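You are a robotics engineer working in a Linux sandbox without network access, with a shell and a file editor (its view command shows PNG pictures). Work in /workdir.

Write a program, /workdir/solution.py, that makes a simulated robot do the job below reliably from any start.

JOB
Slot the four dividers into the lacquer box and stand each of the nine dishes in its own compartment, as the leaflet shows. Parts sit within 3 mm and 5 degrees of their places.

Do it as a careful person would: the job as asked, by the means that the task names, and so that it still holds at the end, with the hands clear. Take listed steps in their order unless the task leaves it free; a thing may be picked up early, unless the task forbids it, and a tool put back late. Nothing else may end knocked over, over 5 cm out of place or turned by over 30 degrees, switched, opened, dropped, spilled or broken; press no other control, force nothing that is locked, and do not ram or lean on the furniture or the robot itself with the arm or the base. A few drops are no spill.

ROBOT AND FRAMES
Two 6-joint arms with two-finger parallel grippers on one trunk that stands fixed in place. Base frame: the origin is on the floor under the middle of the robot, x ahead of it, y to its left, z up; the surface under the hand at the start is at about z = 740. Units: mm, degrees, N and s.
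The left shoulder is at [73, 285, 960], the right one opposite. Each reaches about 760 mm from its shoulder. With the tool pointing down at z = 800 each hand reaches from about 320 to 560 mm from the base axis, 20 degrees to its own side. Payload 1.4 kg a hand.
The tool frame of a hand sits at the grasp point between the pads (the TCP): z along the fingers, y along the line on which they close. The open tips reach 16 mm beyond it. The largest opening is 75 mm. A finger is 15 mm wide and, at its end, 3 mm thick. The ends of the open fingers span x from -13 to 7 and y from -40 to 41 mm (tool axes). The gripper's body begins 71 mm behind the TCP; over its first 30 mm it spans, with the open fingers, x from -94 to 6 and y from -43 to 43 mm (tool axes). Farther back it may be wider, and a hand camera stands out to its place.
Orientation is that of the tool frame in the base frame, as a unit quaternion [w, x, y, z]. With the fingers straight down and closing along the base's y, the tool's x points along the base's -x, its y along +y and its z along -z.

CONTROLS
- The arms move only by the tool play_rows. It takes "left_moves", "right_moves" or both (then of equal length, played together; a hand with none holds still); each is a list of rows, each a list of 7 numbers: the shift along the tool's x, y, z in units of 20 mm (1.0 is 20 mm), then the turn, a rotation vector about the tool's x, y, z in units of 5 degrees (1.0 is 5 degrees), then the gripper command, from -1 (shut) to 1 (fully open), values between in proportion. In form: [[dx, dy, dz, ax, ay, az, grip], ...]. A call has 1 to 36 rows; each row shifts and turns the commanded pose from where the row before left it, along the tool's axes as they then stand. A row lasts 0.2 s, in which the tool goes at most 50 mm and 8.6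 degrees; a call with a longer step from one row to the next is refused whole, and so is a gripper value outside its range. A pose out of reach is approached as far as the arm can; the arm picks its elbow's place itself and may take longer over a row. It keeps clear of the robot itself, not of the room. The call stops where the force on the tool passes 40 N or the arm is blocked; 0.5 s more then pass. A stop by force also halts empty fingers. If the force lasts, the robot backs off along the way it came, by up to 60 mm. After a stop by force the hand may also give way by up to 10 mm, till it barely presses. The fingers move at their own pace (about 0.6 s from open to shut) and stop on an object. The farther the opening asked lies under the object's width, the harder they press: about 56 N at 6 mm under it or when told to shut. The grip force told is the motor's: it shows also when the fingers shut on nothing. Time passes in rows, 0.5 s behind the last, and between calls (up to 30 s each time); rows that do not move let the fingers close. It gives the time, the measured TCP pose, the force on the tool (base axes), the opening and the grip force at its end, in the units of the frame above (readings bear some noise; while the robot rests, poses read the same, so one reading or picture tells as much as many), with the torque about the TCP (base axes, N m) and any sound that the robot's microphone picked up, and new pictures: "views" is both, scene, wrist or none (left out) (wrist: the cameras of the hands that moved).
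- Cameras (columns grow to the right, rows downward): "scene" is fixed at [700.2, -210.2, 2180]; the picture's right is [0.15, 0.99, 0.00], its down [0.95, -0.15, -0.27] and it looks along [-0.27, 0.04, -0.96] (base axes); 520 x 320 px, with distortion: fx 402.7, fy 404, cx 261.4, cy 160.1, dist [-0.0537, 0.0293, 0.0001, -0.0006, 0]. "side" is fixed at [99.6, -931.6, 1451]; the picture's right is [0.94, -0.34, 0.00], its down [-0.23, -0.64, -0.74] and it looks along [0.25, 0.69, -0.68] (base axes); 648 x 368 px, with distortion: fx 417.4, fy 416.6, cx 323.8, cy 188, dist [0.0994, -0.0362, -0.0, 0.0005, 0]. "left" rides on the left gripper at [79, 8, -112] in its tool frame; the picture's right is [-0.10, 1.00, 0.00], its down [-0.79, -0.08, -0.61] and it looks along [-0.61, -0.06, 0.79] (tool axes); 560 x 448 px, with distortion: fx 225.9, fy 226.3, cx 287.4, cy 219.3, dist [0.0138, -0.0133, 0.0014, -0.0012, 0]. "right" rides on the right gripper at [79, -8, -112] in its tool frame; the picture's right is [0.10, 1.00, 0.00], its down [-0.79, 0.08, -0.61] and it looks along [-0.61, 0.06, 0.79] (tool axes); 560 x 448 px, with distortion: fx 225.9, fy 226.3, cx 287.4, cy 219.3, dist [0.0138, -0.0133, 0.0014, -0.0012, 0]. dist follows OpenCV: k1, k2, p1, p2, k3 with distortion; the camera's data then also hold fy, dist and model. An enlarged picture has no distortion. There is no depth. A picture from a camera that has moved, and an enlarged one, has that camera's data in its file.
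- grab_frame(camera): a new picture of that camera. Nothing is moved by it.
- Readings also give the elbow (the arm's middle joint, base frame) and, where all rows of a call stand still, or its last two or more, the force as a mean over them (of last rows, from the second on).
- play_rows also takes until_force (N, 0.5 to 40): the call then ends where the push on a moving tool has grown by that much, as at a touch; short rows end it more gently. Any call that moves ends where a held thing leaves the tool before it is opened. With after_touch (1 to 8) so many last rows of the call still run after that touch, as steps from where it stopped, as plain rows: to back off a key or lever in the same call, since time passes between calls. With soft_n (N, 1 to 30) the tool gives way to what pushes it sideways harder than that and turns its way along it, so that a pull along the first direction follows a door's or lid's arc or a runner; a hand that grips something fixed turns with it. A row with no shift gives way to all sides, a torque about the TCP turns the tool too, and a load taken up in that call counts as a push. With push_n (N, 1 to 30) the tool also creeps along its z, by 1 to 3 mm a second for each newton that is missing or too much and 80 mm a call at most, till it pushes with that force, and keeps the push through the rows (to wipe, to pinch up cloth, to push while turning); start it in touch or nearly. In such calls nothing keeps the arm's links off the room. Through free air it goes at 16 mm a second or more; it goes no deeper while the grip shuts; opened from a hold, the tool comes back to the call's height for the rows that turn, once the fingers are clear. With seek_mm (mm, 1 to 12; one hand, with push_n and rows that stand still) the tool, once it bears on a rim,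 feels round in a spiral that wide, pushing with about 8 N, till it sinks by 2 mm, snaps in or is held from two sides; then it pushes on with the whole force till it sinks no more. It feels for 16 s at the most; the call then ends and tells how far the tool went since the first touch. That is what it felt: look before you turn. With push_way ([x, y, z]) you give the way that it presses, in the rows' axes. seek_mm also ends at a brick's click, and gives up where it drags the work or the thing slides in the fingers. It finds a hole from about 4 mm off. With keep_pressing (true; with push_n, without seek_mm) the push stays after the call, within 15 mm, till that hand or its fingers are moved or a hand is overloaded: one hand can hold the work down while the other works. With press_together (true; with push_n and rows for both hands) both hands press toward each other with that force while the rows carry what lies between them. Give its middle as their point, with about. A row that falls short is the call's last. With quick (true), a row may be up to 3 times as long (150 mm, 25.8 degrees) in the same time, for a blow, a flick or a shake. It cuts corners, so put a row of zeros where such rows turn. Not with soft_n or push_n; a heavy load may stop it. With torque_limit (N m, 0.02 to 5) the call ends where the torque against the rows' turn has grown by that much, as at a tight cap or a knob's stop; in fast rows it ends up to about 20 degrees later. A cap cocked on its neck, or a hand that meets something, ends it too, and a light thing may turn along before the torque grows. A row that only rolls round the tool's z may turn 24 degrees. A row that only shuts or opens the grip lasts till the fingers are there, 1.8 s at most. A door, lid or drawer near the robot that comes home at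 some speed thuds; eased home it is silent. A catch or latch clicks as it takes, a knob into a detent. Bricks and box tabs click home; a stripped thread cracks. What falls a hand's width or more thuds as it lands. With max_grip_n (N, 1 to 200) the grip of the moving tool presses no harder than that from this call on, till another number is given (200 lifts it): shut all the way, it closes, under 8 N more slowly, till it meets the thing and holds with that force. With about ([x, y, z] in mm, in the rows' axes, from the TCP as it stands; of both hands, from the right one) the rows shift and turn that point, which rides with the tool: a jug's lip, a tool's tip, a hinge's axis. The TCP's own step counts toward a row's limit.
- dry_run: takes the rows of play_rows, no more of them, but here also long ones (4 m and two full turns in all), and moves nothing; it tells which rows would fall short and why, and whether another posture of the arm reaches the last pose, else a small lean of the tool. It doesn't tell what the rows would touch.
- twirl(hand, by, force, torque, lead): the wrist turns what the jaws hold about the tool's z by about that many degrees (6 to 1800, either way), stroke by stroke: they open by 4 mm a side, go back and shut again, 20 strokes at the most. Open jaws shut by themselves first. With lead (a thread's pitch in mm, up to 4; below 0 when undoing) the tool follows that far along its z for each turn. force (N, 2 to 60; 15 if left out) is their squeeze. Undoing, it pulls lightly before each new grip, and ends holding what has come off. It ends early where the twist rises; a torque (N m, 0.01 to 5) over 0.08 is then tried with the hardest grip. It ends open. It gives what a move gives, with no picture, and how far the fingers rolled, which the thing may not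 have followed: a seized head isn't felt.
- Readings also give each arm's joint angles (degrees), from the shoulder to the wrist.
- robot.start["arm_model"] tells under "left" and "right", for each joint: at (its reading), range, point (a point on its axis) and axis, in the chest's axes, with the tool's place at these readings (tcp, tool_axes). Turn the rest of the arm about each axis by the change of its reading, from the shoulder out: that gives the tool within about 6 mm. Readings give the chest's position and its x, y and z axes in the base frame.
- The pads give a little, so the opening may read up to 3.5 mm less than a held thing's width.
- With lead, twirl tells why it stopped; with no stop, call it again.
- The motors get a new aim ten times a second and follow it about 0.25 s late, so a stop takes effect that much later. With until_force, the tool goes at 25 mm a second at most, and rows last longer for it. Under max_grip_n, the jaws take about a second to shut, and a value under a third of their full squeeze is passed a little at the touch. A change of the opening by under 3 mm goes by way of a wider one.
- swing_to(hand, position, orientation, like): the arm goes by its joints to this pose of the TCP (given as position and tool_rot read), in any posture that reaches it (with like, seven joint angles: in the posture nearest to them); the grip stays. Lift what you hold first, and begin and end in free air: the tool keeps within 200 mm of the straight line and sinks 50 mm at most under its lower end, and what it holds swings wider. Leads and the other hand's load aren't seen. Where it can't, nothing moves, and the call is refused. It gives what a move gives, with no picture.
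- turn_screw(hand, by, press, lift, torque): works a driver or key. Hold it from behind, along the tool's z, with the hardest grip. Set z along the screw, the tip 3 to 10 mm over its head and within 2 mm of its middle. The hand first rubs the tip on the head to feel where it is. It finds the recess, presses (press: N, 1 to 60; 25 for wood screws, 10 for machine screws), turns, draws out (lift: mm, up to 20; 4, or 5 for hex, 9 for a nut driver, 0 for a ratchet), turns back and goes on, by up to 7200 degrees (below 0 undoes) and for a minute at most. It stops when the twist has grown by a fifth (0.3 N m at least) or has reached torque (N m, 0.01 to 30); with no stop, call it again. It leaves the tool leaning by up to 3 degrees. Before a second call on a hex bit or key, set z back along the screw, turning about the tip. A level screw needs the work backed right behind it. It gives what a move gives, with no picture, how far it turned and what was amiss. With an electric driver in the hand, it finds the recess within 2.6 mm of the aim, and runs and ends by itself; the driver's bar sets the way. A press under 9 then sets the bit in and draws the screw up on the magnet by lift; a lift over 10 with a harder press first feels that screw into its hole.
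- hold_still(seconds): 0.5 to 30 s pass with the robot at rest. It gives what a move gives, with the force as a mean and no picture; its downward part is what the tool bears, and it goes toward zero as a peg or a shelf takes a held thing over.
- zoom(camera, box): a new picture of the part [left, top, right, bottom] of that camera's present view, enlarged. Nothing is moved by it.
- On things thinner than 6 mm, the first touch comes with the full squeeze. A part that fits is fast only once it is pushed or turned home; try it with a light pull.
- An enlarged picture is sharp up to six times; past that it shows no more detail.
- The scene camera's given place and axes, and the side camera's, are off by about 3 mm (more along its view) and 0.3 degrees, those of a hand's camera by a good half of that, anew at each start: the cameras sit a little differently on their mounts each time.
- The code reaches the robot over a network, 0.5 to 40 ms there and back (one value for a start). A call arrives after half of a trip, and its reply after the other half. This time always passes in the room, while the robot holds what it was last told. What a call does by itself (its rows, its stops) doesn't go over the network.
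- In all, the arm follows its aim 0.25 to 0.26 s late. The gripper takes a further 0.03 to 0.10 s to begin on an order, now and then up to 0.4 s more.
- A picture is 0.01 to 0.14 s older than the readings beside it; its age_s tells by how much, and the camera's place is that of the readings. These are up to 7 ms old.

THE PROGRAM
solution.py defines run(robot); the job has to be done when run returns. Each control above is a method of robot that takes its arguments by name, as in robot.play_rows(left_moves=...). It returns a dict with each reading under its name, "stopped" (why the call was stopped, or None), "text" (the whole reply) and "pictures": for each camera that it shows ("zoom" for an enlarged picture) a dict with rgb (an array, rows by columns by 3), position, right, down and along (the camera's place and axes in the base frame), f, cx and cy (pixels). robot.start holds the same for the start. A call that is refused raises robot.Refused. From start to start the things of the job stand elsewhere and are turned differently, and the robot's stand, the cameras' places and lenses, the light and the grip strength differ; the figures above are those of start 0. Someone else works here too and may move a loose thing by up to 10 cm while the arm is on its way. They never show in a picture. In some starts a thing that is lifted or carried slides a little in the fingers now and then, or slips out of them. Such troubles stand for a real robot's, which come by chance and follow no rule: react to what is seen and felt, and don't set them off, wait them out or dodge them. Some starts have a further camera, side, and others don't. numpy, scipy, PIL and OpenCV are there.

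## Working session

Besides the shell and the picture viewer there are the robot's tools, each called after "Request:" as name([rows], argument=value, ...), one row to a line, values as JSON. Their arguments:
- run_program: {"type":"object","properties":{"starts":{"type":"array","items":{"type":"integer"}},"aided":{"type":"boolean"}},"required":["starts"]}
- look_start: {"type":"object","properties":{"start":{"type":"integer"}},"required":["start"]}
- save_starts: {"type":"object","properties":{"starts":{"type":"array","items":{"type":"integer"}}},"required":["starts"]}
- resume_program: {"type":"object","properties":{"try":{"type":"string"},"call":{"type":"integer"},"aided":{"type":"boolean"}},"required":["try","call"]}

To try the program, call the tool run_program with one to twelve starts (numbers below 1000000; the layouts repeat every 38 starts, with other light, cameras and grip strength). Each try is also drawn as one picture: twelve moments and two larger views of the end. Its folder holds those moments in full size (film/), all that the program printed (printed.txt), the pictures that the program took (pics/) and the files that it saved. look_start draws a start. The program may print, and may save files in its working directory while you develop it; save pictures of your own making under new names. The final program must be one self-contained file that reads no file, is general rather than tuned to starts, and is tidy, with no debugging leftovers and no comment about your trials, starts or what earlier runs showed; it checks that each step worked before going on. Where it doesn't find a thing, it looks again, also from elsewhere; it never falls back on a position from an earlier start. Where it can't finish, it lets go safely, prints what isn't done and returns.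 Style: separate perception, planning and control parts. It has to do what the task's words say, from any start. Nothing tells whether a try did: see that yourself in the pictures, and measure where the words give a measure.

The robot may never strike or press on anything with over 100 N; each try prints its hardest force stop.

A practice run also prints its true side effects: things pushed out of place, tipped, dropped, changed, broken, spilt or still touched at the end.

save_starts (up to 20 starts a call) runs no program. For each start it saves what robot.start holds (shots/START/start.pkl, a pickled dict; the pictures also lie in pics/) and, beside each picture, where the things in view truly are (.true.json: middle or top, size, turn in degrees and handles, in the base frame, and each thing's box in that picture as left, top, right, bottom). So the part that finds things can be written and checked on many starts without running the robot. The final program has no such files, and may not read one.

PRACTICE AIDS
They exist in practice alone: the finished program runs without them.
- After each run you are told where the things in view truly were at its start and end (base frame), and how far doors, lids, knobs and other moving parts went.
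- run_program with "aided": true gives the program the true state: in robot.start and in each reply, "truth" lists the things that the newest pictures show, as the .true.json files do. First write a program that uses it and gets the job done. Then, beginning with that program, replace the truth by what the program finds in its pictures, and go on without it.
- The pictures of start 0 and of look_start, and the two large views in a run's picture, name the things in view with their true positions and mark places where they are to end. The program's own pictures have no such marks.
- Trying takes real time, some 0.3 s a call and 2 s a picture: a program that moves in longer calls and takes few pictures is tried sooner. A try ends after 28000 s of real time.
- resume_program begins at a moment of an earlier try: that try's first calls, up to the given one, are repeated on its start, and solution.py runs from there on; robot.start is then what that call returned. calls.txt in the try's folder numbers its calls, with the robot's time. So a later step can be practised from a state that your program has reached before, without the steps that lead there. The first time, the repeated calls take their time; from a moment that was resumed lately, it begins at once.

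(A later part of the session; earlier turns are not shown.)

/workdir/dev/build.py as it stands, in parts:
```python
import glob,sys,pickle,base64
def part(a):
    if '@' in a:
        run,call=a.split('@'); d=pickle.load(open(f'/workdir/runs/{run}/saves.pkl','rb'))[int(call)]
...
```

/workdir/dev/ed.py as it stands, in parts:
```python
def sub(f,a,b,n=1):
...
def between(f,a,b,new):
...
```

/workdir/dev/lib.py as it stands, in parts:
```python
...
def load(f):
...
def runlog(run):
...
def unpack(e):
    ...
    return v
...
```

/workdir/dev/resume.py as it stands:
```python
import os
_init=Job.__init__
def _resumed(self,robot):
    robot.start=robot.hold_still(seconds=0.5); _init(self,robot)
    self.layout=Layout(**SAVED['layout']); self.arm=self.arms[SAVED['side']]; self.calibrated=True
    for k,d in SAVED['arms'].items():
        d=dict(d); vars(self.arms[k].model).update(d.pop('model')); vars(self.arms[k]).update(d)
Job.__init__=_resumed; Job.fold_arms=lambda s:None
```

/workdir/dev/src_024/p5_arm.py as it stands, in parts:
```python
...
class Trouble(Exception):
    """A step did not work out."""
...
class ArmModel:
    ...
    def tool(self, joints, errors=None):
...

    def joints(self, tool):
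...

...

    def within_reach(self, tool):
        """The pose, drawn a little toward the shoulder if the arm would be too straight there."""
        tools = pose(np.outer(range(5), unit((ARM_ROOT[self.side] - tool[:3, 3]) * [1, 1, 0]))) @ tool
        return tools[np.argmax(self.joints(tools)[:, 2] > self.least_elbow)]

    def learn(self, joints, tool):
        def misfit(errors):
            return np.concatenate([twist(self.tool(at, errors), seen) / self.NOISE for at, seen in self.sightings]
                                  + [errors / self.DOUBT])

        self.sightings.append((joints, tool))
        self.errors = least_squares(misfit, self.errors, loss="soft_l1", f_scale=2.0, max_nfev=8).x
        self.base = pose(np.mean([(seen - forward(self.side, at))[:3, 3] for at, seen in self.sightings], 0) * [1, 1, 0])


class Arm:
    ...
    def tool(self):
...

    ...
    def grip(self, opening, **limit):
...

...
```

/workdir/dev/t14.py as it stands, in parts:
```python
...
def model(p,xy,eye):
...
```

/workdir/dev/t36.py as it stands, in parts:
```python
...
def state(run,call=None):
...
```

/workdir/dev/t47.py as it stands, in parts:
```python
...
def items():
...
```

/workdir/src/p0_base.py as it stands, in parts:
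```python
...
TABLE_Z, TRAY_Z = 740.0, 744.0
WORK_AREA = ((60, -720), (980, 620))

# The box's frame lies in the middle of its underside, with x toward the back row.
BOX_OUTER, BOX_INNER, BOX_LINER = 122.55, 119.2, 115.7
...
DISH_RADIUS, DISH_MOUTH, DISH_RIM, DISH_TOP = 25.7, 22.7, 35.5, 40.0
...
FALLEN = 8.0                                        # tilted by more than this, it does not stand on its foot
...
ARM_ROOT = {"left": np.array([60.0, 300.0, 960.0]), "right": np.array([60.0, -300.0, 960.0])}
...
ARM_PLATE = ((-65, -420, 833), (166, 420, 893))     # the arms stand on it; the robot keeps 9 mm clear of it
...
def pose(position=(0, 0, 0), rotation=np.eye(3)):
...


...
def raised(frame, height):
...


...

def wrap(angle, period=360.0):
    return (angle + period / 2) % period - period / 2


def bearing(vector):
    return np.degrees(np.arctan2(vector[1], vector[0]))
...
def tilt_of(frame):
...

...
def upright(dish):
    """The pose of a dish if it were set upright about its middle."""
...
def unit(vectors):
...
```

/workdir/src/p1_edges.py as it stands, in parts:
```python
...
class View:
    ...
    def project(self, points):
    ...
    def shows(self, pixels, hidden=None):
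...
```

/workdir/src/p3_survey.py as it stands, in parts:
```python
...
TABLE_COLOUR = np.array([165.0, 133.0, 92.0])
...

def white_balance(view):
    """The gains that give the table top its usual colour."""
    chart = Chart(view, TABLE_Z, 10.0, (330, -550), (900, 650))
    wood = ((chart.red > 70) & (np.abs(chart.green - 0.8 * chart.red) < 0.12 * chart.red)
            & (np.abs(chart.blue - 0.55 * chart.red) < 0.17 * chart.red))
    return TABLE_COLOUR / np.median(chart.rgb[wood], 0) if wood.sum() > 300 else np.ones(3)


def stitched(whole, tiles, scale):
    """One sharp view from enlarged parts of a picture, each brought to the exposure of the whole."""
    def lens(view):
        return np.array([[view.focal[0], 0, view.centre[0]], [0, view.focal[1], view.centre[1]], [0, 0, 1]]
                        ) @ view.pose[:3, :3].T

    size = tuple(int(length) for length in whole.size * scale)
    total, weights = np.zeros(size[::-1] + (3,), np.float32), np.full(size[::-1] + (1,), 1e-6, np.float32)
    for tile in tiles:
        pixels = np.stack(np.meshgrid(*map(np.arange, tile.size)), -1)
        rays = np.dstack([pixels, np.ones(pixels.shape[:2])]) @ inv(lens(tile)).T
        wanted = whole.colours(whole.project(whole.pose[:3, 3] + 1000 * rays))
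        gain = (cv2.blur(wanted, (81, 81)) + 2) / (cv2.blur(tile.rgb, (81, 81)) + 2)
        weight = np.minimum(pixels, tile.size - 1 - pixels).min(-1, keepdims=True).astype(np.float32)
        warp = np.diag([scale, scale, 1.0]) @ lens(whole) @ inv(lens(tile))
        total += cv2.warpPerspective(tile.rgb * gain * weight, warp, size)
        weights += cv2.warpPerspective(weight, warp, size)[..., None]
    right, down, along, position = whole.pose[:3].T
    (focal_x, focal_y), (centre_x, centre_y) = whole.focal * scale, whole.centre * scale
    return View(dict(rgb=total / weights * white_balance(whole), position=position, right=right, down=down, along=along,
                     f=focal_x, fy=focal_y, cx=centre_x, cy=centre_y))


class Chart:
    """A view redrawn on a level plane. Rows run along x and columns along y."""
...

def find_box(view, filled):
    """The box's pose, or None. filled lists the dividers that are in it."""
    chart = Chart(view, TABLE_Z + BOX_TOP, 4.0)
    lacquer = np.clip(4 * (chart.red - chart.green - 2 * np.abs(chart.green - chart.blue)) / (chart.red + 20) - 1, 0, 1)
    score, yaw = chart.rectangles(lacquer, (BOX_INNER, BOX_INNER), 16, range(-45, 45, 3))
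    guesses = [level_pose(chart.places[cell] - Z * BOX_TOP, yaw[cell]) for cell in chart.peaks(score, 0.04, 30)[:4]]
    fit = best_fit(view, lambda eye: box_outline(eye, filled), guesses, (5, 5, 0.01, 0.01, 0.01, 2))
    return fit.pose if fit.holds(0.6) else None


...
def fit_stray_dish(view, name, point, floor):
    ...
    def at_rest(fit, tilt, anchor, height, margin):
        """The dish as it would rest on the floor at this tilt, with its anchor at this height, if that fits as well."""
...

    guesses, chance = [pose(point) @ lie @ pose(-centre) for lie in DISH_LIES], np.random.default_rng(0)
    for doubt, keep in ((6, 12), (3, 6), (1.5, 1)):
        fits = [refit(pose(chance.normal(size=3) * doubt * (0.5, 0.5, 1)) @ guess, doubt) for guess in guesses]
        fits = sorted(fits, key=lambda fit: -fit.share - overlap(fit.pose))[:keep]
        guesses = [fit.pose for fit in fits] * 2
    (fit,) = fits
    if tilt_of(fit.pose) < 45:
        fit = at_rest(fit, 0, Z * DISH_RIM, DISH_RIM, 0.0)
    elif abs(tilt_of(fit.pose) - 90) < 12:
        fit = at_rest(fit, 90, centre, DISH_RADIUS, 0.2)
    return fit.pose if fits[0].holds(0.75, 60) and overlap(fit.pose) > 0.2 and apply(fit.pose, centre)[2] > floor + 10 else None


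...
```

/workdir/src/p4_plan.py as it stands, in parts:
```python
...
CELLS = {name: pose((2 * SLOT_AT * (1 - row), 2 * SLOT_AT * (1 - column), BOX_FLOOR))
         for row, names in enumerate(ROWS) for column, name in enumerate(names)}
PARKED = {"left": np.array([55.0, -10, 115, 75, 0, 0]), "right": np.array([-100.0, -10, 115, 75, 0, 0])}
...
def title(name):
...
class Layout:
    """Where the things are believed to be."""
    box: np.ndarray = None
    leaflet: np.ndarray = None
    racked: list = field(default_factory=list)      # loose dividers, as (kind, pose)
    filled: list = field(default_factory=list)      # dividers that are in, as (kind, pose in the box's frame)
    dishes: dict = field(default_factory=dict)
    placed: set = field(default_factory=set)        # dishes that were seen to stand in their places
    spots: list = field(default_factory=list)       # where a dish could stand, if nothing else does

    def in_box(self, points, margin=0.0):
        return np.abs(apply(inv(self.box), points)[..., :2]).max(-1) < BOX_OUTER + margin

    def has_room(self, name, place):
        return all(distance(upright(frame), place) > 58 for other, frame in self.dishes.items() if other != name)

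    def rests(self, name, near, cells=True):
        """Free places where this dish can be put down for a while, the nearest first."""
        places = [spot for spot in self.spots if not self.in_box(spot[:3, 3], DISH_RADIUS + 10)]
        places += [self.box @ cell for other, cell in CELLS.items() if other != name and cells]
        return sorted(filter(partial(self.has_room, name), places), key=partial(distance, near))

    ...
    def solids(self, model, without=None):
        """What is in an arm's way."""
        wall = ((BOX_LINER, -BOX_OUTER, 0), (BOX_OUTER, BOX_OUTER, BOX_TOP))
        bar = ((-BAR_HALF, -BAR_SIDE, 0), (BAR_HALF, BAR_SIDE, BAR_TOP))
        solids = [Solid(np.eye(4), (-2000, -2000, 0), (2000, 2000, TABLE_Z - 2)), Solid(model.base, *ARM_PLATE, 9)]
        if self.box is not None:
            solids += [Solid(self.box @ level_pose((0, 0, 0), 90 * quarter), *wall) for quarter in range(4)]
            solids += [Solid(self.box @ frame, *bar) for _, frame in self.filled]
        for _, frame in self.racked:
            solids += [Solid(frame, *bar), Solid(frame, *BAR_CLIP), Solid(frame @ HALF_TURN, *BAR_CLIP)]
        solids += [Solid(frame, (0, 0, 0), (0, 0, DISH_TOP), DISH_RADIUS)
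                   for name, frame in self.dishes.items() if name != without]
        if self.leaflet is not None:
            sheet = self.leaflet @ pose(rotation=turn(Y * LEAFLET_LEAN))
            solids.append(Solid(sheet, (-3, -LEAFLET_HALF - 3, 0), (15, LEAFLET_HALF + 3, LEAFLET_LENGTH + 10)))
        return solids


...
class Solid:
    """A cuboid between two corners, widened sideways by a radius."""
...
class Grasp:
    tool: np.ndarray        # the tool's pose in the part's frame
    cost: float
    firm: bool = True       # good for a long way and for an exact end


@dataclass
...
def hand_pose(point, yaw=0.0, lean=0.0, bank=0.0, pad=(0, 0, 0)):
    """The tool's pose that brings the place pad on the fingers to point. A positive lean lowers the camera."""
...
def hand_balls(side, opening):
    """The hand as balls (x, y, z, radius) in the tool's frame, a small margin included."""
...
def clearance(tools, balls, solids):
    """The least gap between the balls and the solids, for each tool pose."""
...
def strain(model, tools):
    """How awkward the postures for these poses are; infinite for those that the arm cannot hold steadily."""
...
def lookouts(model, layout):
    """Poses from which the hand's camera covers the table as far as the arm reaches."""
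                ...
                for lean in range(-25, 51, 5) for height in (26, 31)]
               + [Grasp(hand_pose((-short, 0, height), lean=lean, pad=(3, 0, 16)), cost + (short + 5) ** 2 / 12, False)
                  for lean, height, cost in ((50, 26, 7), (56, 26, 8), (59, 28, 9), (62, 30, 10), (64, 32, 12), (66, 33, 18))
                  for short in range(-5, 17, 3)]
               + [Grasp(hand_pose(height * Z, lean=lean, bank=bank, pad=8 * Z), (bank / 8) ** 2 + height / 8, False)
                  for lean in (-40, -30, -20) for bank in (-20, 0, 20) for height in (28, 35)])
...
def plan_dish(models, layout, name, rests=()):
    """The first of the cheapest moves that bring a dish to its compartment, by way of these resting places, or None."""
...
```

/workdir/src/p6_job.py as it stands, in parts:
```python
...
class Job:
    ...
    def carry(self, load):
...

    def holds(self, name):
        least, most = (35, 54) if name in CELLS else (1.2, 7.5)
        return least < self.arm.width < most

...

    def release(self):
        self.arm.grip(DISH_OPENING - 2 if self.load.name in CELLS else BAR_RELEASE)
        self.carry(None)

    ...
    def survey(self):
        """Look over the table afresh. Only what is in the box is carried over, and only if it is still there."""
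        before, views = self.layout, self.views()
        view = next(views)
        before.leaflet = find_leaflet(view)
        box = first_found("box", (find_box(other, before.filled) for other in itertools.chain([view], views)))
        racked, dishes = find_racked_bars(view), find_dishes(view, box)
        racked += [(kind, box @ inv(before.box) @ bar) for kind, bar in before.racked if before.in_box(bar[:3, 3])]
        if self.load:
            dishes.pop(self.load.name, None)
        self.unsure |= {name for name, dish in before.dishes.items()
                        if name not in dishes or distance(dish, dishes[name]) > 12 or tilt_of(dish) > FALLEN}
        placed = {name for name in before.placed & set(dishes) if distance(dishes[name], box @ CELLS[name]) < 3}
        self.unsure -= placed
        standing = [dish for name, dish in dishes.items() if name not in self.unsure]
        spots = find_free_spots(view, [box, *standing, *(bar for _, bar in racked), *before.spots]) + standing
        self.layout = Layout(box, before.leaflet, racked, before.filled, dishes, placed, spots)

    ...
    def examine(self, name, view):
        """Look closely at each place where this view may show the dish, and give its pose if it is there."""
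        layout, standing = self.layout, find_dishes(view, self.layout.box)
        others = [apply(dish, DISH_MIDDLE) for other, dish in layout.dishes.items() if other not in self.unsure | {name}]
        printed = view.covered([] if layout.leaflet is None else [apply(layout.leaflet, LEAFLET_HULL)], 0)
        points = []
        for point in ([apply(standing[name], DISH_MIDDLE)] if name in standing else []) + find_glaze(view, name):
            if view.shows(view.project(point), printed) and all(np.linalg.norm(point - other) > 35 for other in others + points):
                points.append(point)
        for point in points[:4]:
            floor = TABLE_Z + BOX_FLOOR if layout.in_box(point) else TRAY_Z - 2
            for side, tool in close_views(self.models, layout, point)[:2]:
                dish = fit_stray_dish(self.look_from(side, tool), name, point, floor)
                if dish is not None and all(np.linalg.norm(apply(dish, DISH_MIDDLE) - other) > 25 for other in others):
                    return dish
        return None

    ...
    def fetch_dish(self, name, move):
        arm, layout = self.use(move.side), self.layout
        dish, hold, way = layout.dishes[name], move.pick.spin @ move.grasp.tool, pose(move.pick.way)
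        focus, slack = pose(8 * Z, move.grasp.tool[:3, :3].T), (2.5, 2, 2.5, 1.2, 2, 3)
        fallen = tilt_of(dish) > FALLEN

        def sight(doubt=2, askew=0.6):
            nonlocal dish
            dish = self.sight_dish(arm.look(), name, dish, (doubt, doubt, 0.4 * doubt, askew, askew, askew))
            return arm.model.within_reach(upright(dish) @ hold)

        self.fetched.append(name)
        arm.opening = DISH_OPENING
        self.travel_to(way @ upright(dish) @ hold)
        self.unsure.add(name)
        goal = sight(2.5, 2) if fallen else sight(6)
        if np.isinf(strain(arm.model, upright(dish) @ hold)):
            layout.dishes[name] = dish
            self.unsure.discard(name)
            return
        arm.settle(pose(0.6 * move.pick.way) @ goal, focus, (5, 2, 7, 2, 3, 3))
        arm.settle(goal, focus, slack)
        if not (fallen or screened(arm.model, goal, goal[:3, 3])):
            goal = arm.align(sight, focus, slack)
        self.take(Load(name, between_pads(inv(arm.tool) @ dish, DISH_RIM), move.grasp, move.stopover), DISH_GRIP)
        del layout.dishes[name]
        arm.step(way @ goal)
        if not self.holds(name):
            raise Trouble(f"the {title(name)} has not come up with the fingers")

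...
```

View /workdir/dev/a.png

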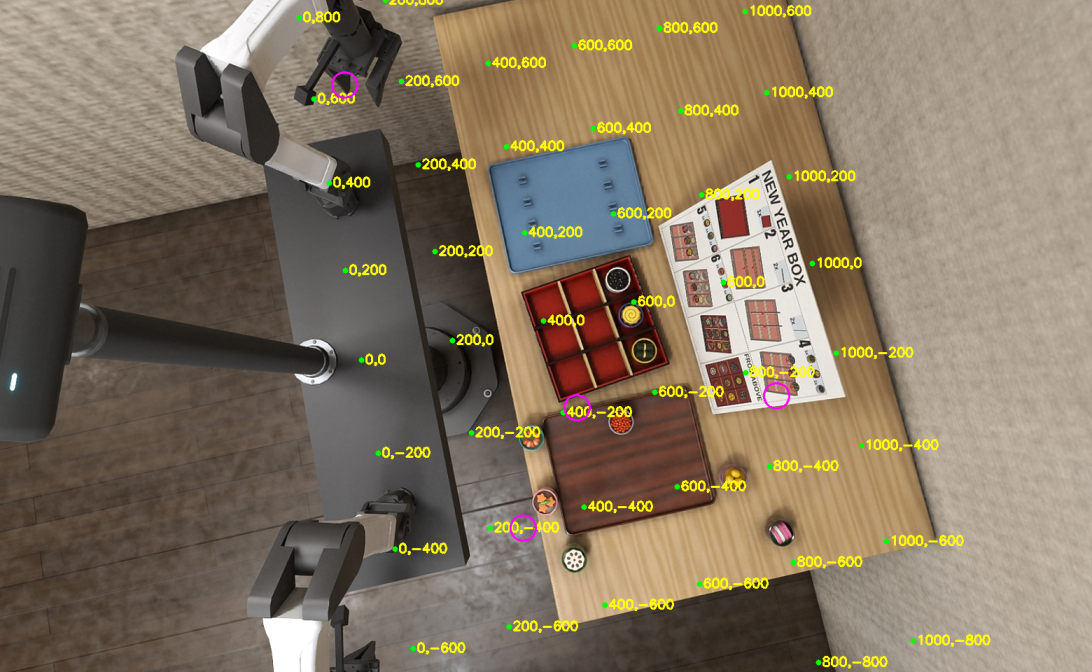

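```bash
cd /workdir/dev; cp -r ../src ../dev/src_bak_2010; cat > e.py <<'E'
from ed import *
sub('p0','''WORK_AREA = ((60, -720), (980, 620))
''','''WORK_AREA = ((60, -720), (980, 620))
WALL_Y = 660.0                              # the wall on the robot's left is no nearer than this
''')
sub('p0','''def wrap(angle, period=360.0):
    return (angle + period / 2) % period - period / 2


''','')
between('p3','def white_balance(view):','def stitched(','''def wooden(chart):
    """The cells that have about the colour of the table top."""
    return ((chart.red > 70) & (np.abs(chart.green - 0.8 * chart.red) < 0.12 * chart.red)
            & (np.abs(chart.blue - 0.55 * chart.red) < 0.17 * chart.red))


def white_balance(view):
    """The gains that give the table top its usual colour."""
    chart = Chart(view, TABLE_Z, 10.0, (330, -550), (900, 650))
    wood = wooden(chart)
    return TABLE_COLOUR / np.median(chart.rgb[wood], 0) if wood.sum() > 300 else np.ones(3)


''')
sub('p3','''def find_box(view, filled):''','''def find_table(view, box):
    """The corners of that part of the table top that lies in the work area."""
    chart = Chart(view, TABLE_Z, 6.0)
    top = cv2.morphologyEx(np.uint8(wooden(chart) & (chart.blue < 0.66 * chart.red)), cv2.MORPH_OPEN, np.ones((4, 4)))
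    return cv2.convexHull(np.float32([*chart.places[top > 0], box[:3, 3]])[:, :2].copy())


def find_box(view, filled):''')
sub('p4','''    spots: list = field(default_factory=list)       # where a dish could stand, if nothing else does
''','''    spots: list = field(default_factory=list)       # where a dish could stand, if nothing else does
    table: np.ndarray = None

    def on_table(self, point):
        return cv2.pointPolygonTest(self.table, tuple(point[:2]), True) > -25
''')
sub('p4','''        solids = [Solid(np.eye(4), (-2000, -2000, 0), (2000, 2000, TABLE_Z - 2)), Solid(model.base, *ARM_PLATE, 9)]
''','''        solids = [Solid(np.eye(4), (-2000, -2000, 0), (2000, 2000, TABLE_Z - 2)), Solid(model.base, *ARM_PLATE, 9),
                  Solid(np.eye(4), (-2000, WALL_Y, 0), (2000, 2000, 2000))]
''')
sub('p4','''    firm: bool = True       # good for a long way and for an exact end
''','''    firm: bool = True       # good for a long way and for an exact end
    short: float = 0.0      # by how much the fingers should go farther, if the arm is long enough
''')
sub('p4','''               + [Grasp(hand_pose((-short, 0, height), lean=lean, pad=(3, 0, 16)), cost + (short + 5) ** 2 / 12, False)
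                  for lean, height, cost in ((50, 26, 7), (56, 26, 8), (59, 28, 9), (62, 30, 10), (64, 32, 12), (66, 33, 18))
                  for short in range(-5, 17, 3)]
''','''               + [Grasp(hand_pose((5 - short, 0, height), lean=lean, pad=(3, 0, 16)), cost + (short / 4.5) ** 3, False, short)
                  for lean, height, cost in ((50, 26, 7), (56, 26, 8), (59, 28, 9), (62, 30, 10), (64, 33, 12), (65, 35, 18))
                  for short in range(0, 22, 3)]
''')
between('p5','    def within_reach(self, tool):','    def learn(','''    def stretched(self, tool, farther):
        """The pose, moved along the pads: outward by up to so much, or a little inward if the arm is too short."""
        along = unit(np.cross(tool[:3, 1], Z))
        outward = along * np.sign(along @ (tool[:3, 3] - ARM_ROOT[self.side]))
        tools = pose(np.outer(np.arange(farther, -5, -0.5), outward)) @ tool
        return tools[np.argmax(self.joints(tools)[:, 2] > self.least_elbow)]

''')
sub('p6','''        self.layout = Layout(box, before.leaflet, racked, before.filled, dishes, placed, spots)''','''        self.layout = Layout(box, before.leaflet, racked, before.filled, dishes, placed, spots, find_table(view, box))''')
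sub('p6','''            if view.shows(view.project(point), printed) and all(np.linalg.norm(point - other) > 35 for other in others + points):
''','''            if (layout.on_table(point) and view.shows(view.project(point), printed)
                    and all(np.linalg.norm(point - other) > 35 for other in others + points)):
''')
sub('p6','''        focus, slack = pose(8 * Z, move.grasp.tool[:3, :3].T), (2.5, 2, 2.5, 1.2, 2, 3)
        fallen = tilt_of(dish) > FALLEN
''','''        focus, fallen = pose(8 * Z, move.grasp.tool[:3, :3].T), tilt_of(dish) > FALLEN
        slack = (1.2, 2, 1.5, 1.2, 1.2, 3) if move.grasp.short else (2.5, 2, 2.5, 1.2, 2, 3)
''')
sub('p6','''arm.model.within_reach(upright(dish) @ hold)''','''arm.model.stretched(upright(dish) @ hold, min(move.grasp.short, 6))''')
sub('p6','''        if np.isinf(strain(arm.model, upright(dish) @ hold)):
            layout.dishes[name] = dish
''','''        if np.isinf(strain(arm.model, upright(dish) @ hold)):
            layout.dishes[name] = raised(dish, (layout.dishes[name] - dish)[2, 3])
''')
between('p6','    def holds(self, name):','    def release(','''    def holds(self, name, squarely=False):
        least, most = (45 if squarely else 35, 54) if name in CELLS else (1.2, 7.5)
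        return least < self.arm.width < most

    def take(self, load, force):
        opening = self.arm.opening
        self.arm.grip(0, max_grip_n=force)
        if not self.holds(load.name, squarely=True):
            self.arm.grip(opening)
            raise Trouble(f"the fingers missed the {title(load.name)}")
        self.carry(load)

''')
sub('p3','''fit = at_rest(fit, 0, Z * DISH_RIM, DISH_RIM, 0.0)''','''fit = at_rest(fit, 0, Z * DISH_RIM, DISH_RIM, 0.2 if fit.pose[2, 3] < floor - 3 else 0.0)''')
E
cat ed.py; python3 e.py; echo 'wrap=lambda a,p=360.:(a+p/2)%p-p/2' >> lib.py; sed -i '2i wrap=lambda a,p=360.:(a+p/2)%p-p/2' trace.py; grep -h "grip 0 ->" /workdir/runs/02[3-8]*/printed.txt | awk '{print int($4)}' | sort -n | uniq -c | tr '\n' ';'; python3 build.py trace; sed -n '/def stretched/,/def learn/p' ../src/p5_arm.py
```

```text
def sub(f,a,b,n=1):
    f='/workdir/'+f if '/' in f else __import__('glob').glob('/workdir/src/'+f+'*.py')[0]
    s=open(f).read(); assert s.count(a)>=1,(f,a)
    assert n==0 or s.count(a)==n,(f,a,s.count(a))
    open(f,'w').write(s.replace(a,b))
def between(f,a,b,new):
    f='/workdir/'+f if '/' in f else __import__('glob').glob('/workdir/src/'+f+'*.py')[0]
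    s=open(f).read(); i=s.index(a); j=len(s) if b is None else s.index(b,i+1); open(f,'w').write(s[:i]+new+s[j:])
    192 4;      1 27;      2 28;      1 32;      3 33;      2 36;      2 37;      7 38;      1 44;      1 46;      1 48;     99 49;    345 50;      3 51;    def stretched(self, tool, farther):
        """The pose, moved along the pads: outward by up to so much, or a little inward if the arm is too short."""
        along = unit(np.cross(tool[:3, 1], Z))
        outward = along * np.sign(along @ (tool[:3, 3] - ARM_ROOT[self.side]))
        tools = pose(np.outer(np.arange(farther, -5, -0.5), outward)) @ tool
        return tools[np.argmax(self.joints(tools)[:, 2] > self.least_elbow)]

    def learn(self, joints, tool):
```

```bash
cd /workdir/dev; cat > t58.py <<'E'
from t36 import *
ims=[]
for r in sorted(glob.glob('/workdir/runs/028*'))+sorted(glob.glob('/workdir/runs/027*'))+sorted(glob.glob('/workdir/runs/025*'))+['/workdir/runs/026_start66']:
    L=runlog(r[14:]); e=[e for e in L if not e['wrist']][1]; del L; v=unpack(e); T=find_table(v,e['box'])
    c=Chart(v,TABLE_Z,6.); im=np.ascontiguousarray(c.rgb[...,::-1].astype(np.uint8)); P=((T[:,0]-WORK_AREA[0])/6)[:,::-1].astype(np.int32); cv2.polylines(im,[P],True,(0,255,0)); ims.append(im[::-1,::-1])
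    lay,models=state(r[14:]); lay.table=T; m=models['left']
    print(r[14:],[n for n,d in e['dishes'].items() if not lay.on_table(d[:3,3])],clearance(m.tool(PARKED['left'])[None],hand_balls('left',75),lay.solids(m)),len(lookouts(m,lay)),end='; ')
cv2.imwrite('a.png',np.vstack([np.hstack(ims[i:i+5]) for i in range(0,20,5)]))
E
python3 t58.py
```

```text
028_start48 [] [50.] 6; 028_start52 [] [50.] 6; 028_start53 [] [50.] 6; 028_start54 [] [50.] 6; 028_start58 [] [50.] 6; 028_start59 [] [50.] 6; 028_start61 [] [50.] 6; 028_start65 [] [50.] 6; 028_start67 [] [50.] 6; 028_start69 [] [50.] 6; 028_start71 ['lotus root'] [50.] 6; 028_start72 ['lotus root'] [50.] 6; 027_start45 [] [50.] 6; 027_start50 [] [50.] 6; 027_start53 [] [50.] 6; 027_start73 [] [50.] 6; 025_start39 [] [50.] 6; 025_start42 ['kelp roll'] [50.] 6; 025_start47 [] [50.] 6; 026_start66 [] [50.] 6; 
```

View /workdir/dev/a.png

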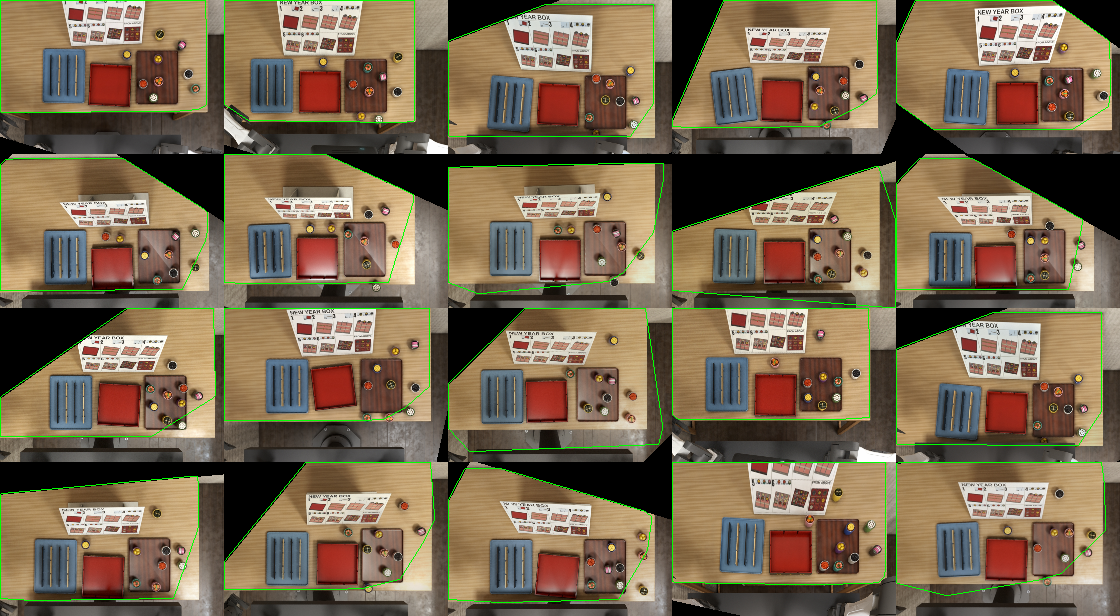

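```bash
cd /workdir/dev; cat > e.py <<'E'
from ed import *
between('p3','def find_table(view, box):','def find_box(','''def find_table(view):
    """The least and the greatest x and y of the table top within the work area."""
    chart = Chart(view, TABLE_Z, 6.0)
    top = cv2.morphologyEx(np.uint8(wooden(chart) & (chart.blue < 0.68 * chart.red)), cv2.MORPH_OPEN, np.ones((4, 4)))
    return np.percentile(chart.places[top > 0, :2], (0, 100), 0) if top.any() else np.array(WORK_AREA)


''')
sub('p4','''        return cv2.pointPolygonTest(self.table, tuple(point[:2]), True) > -25
''','''        return np.all((point[:2] > self.table[0] - 20) & (point[:2] < self.table[1] + 20))
''')
sub('p6','find_table(view, box)','find_table(view)')
E
python3 e.py; cat > t58.py <<'E'
from t36 import *
for r in sorted(glob.glob('/workdir/runs/028*'))+sorted(glob.glob('/workdir/runs/027*'))+sorted(glob.glob('/workdir/runs/025*'))+['/workdir/runs/026_start66']:
    L=runlog(r[14:]); e=[e for e in L if not e['wrist']][1]; del L; v=unpack(e); T=find_table(v)
    P=np.array([d[:2,3] for d in e['dishes'].values()])
    print(r[-2:],T[0],(P.min(0)-T[0]).round(),end='; ')
for run,name in (('028_start72','fish cake'),('027_start73','black bean'),('027_start50','fish cake'),('026_start66','black bean'),('027_start45','egg roll')):
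    S=pickle.load(open(f'/workdir/runs/{run}/saves.pkl','rb')); lay,models=state(run,sorted(S)[4]); t=time.time()
    mv=plan_dish(models,lay,name,lay.rests(name,lay.dishes[name])[:45]); print('\n',run,mv and (round(np.degrees(np.arcsin(mv.grasp.tool[0,2]))),mv.grasp.short,mv.cost,mv.stopover[:3,3]),time.time()-t,end='')
    if mv:
        T=upright(lay.dishes[name])@mv.pick.spin@mv.grasp.tool; m=models[mv.side]; G=m.stretched(T,min(mv.grasp.short,6)); print((G-T)[:3,3],m.joints(G))
E
python3 t58.py; python3 build.py trace
```

```text
48 [ 306. -618.] [80. 77.]; 52 [ 246. -522.] [  9. 109.]; 53 [ 156. -612.] [ 22. 116.]; 54 [ 216. -612.] [17. 95.]; 58 [ 204. -666.] [76. 64.]; 59 [ 156. -624.] [80. 77.]; 61 [ 144. -516.] [ 54. 113.]; 65 [ 144. -702.] [ 83. 179.]; 67 [  60. -720.] [179. 186.]; 69 [ 168. -558.] [80. 78.]; 71 [ 210. -678.] [ 74. 125.]; 72 [ 306. -618.] [ 18. 101.]; 45 [ 120. -666.] [205. 195.]; 50 [ 312. -564.] [75. 90.]; 53 [ 156. -612.] [ 22. 116.]; 73 [ 144. -618.] [ 98. 156.]; 39 [  96. -720.] [135. 173.]; 42 [ 138. -612.] [80. 69.]; 47 [ 246. -660.] [98. 80.]; 66 [ 168. -660.] [103. 118.]; 
 028_start72 (64, 6, np.float64(38.57173088698096), array([ 620., -500.,  742.])) 16.15579104423523[ 0.94 -0.34  0.  ] [-16.14  88.26  24.27   7.58  -3.37  -0.72]Traceback (most recent call last):
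  File "/workdir/dev/t58.py", line 8, in <module>
    mv=plan_dish(models,lay,name,lay.rests(name,lay.dishes[name])[:45]); print('\n',run,mv and (round(np.degrees(np.arcsin(mv.grasp.tool[0,2]))),mv.grasp.short,mv.cost,mv.stopover[:3,3]),time.time()-t,end='')
                                                                                                                                                                        ~~~~~~~~~~~^^^^^^
TypeError: 'NoneType' object is not subscriptable
```

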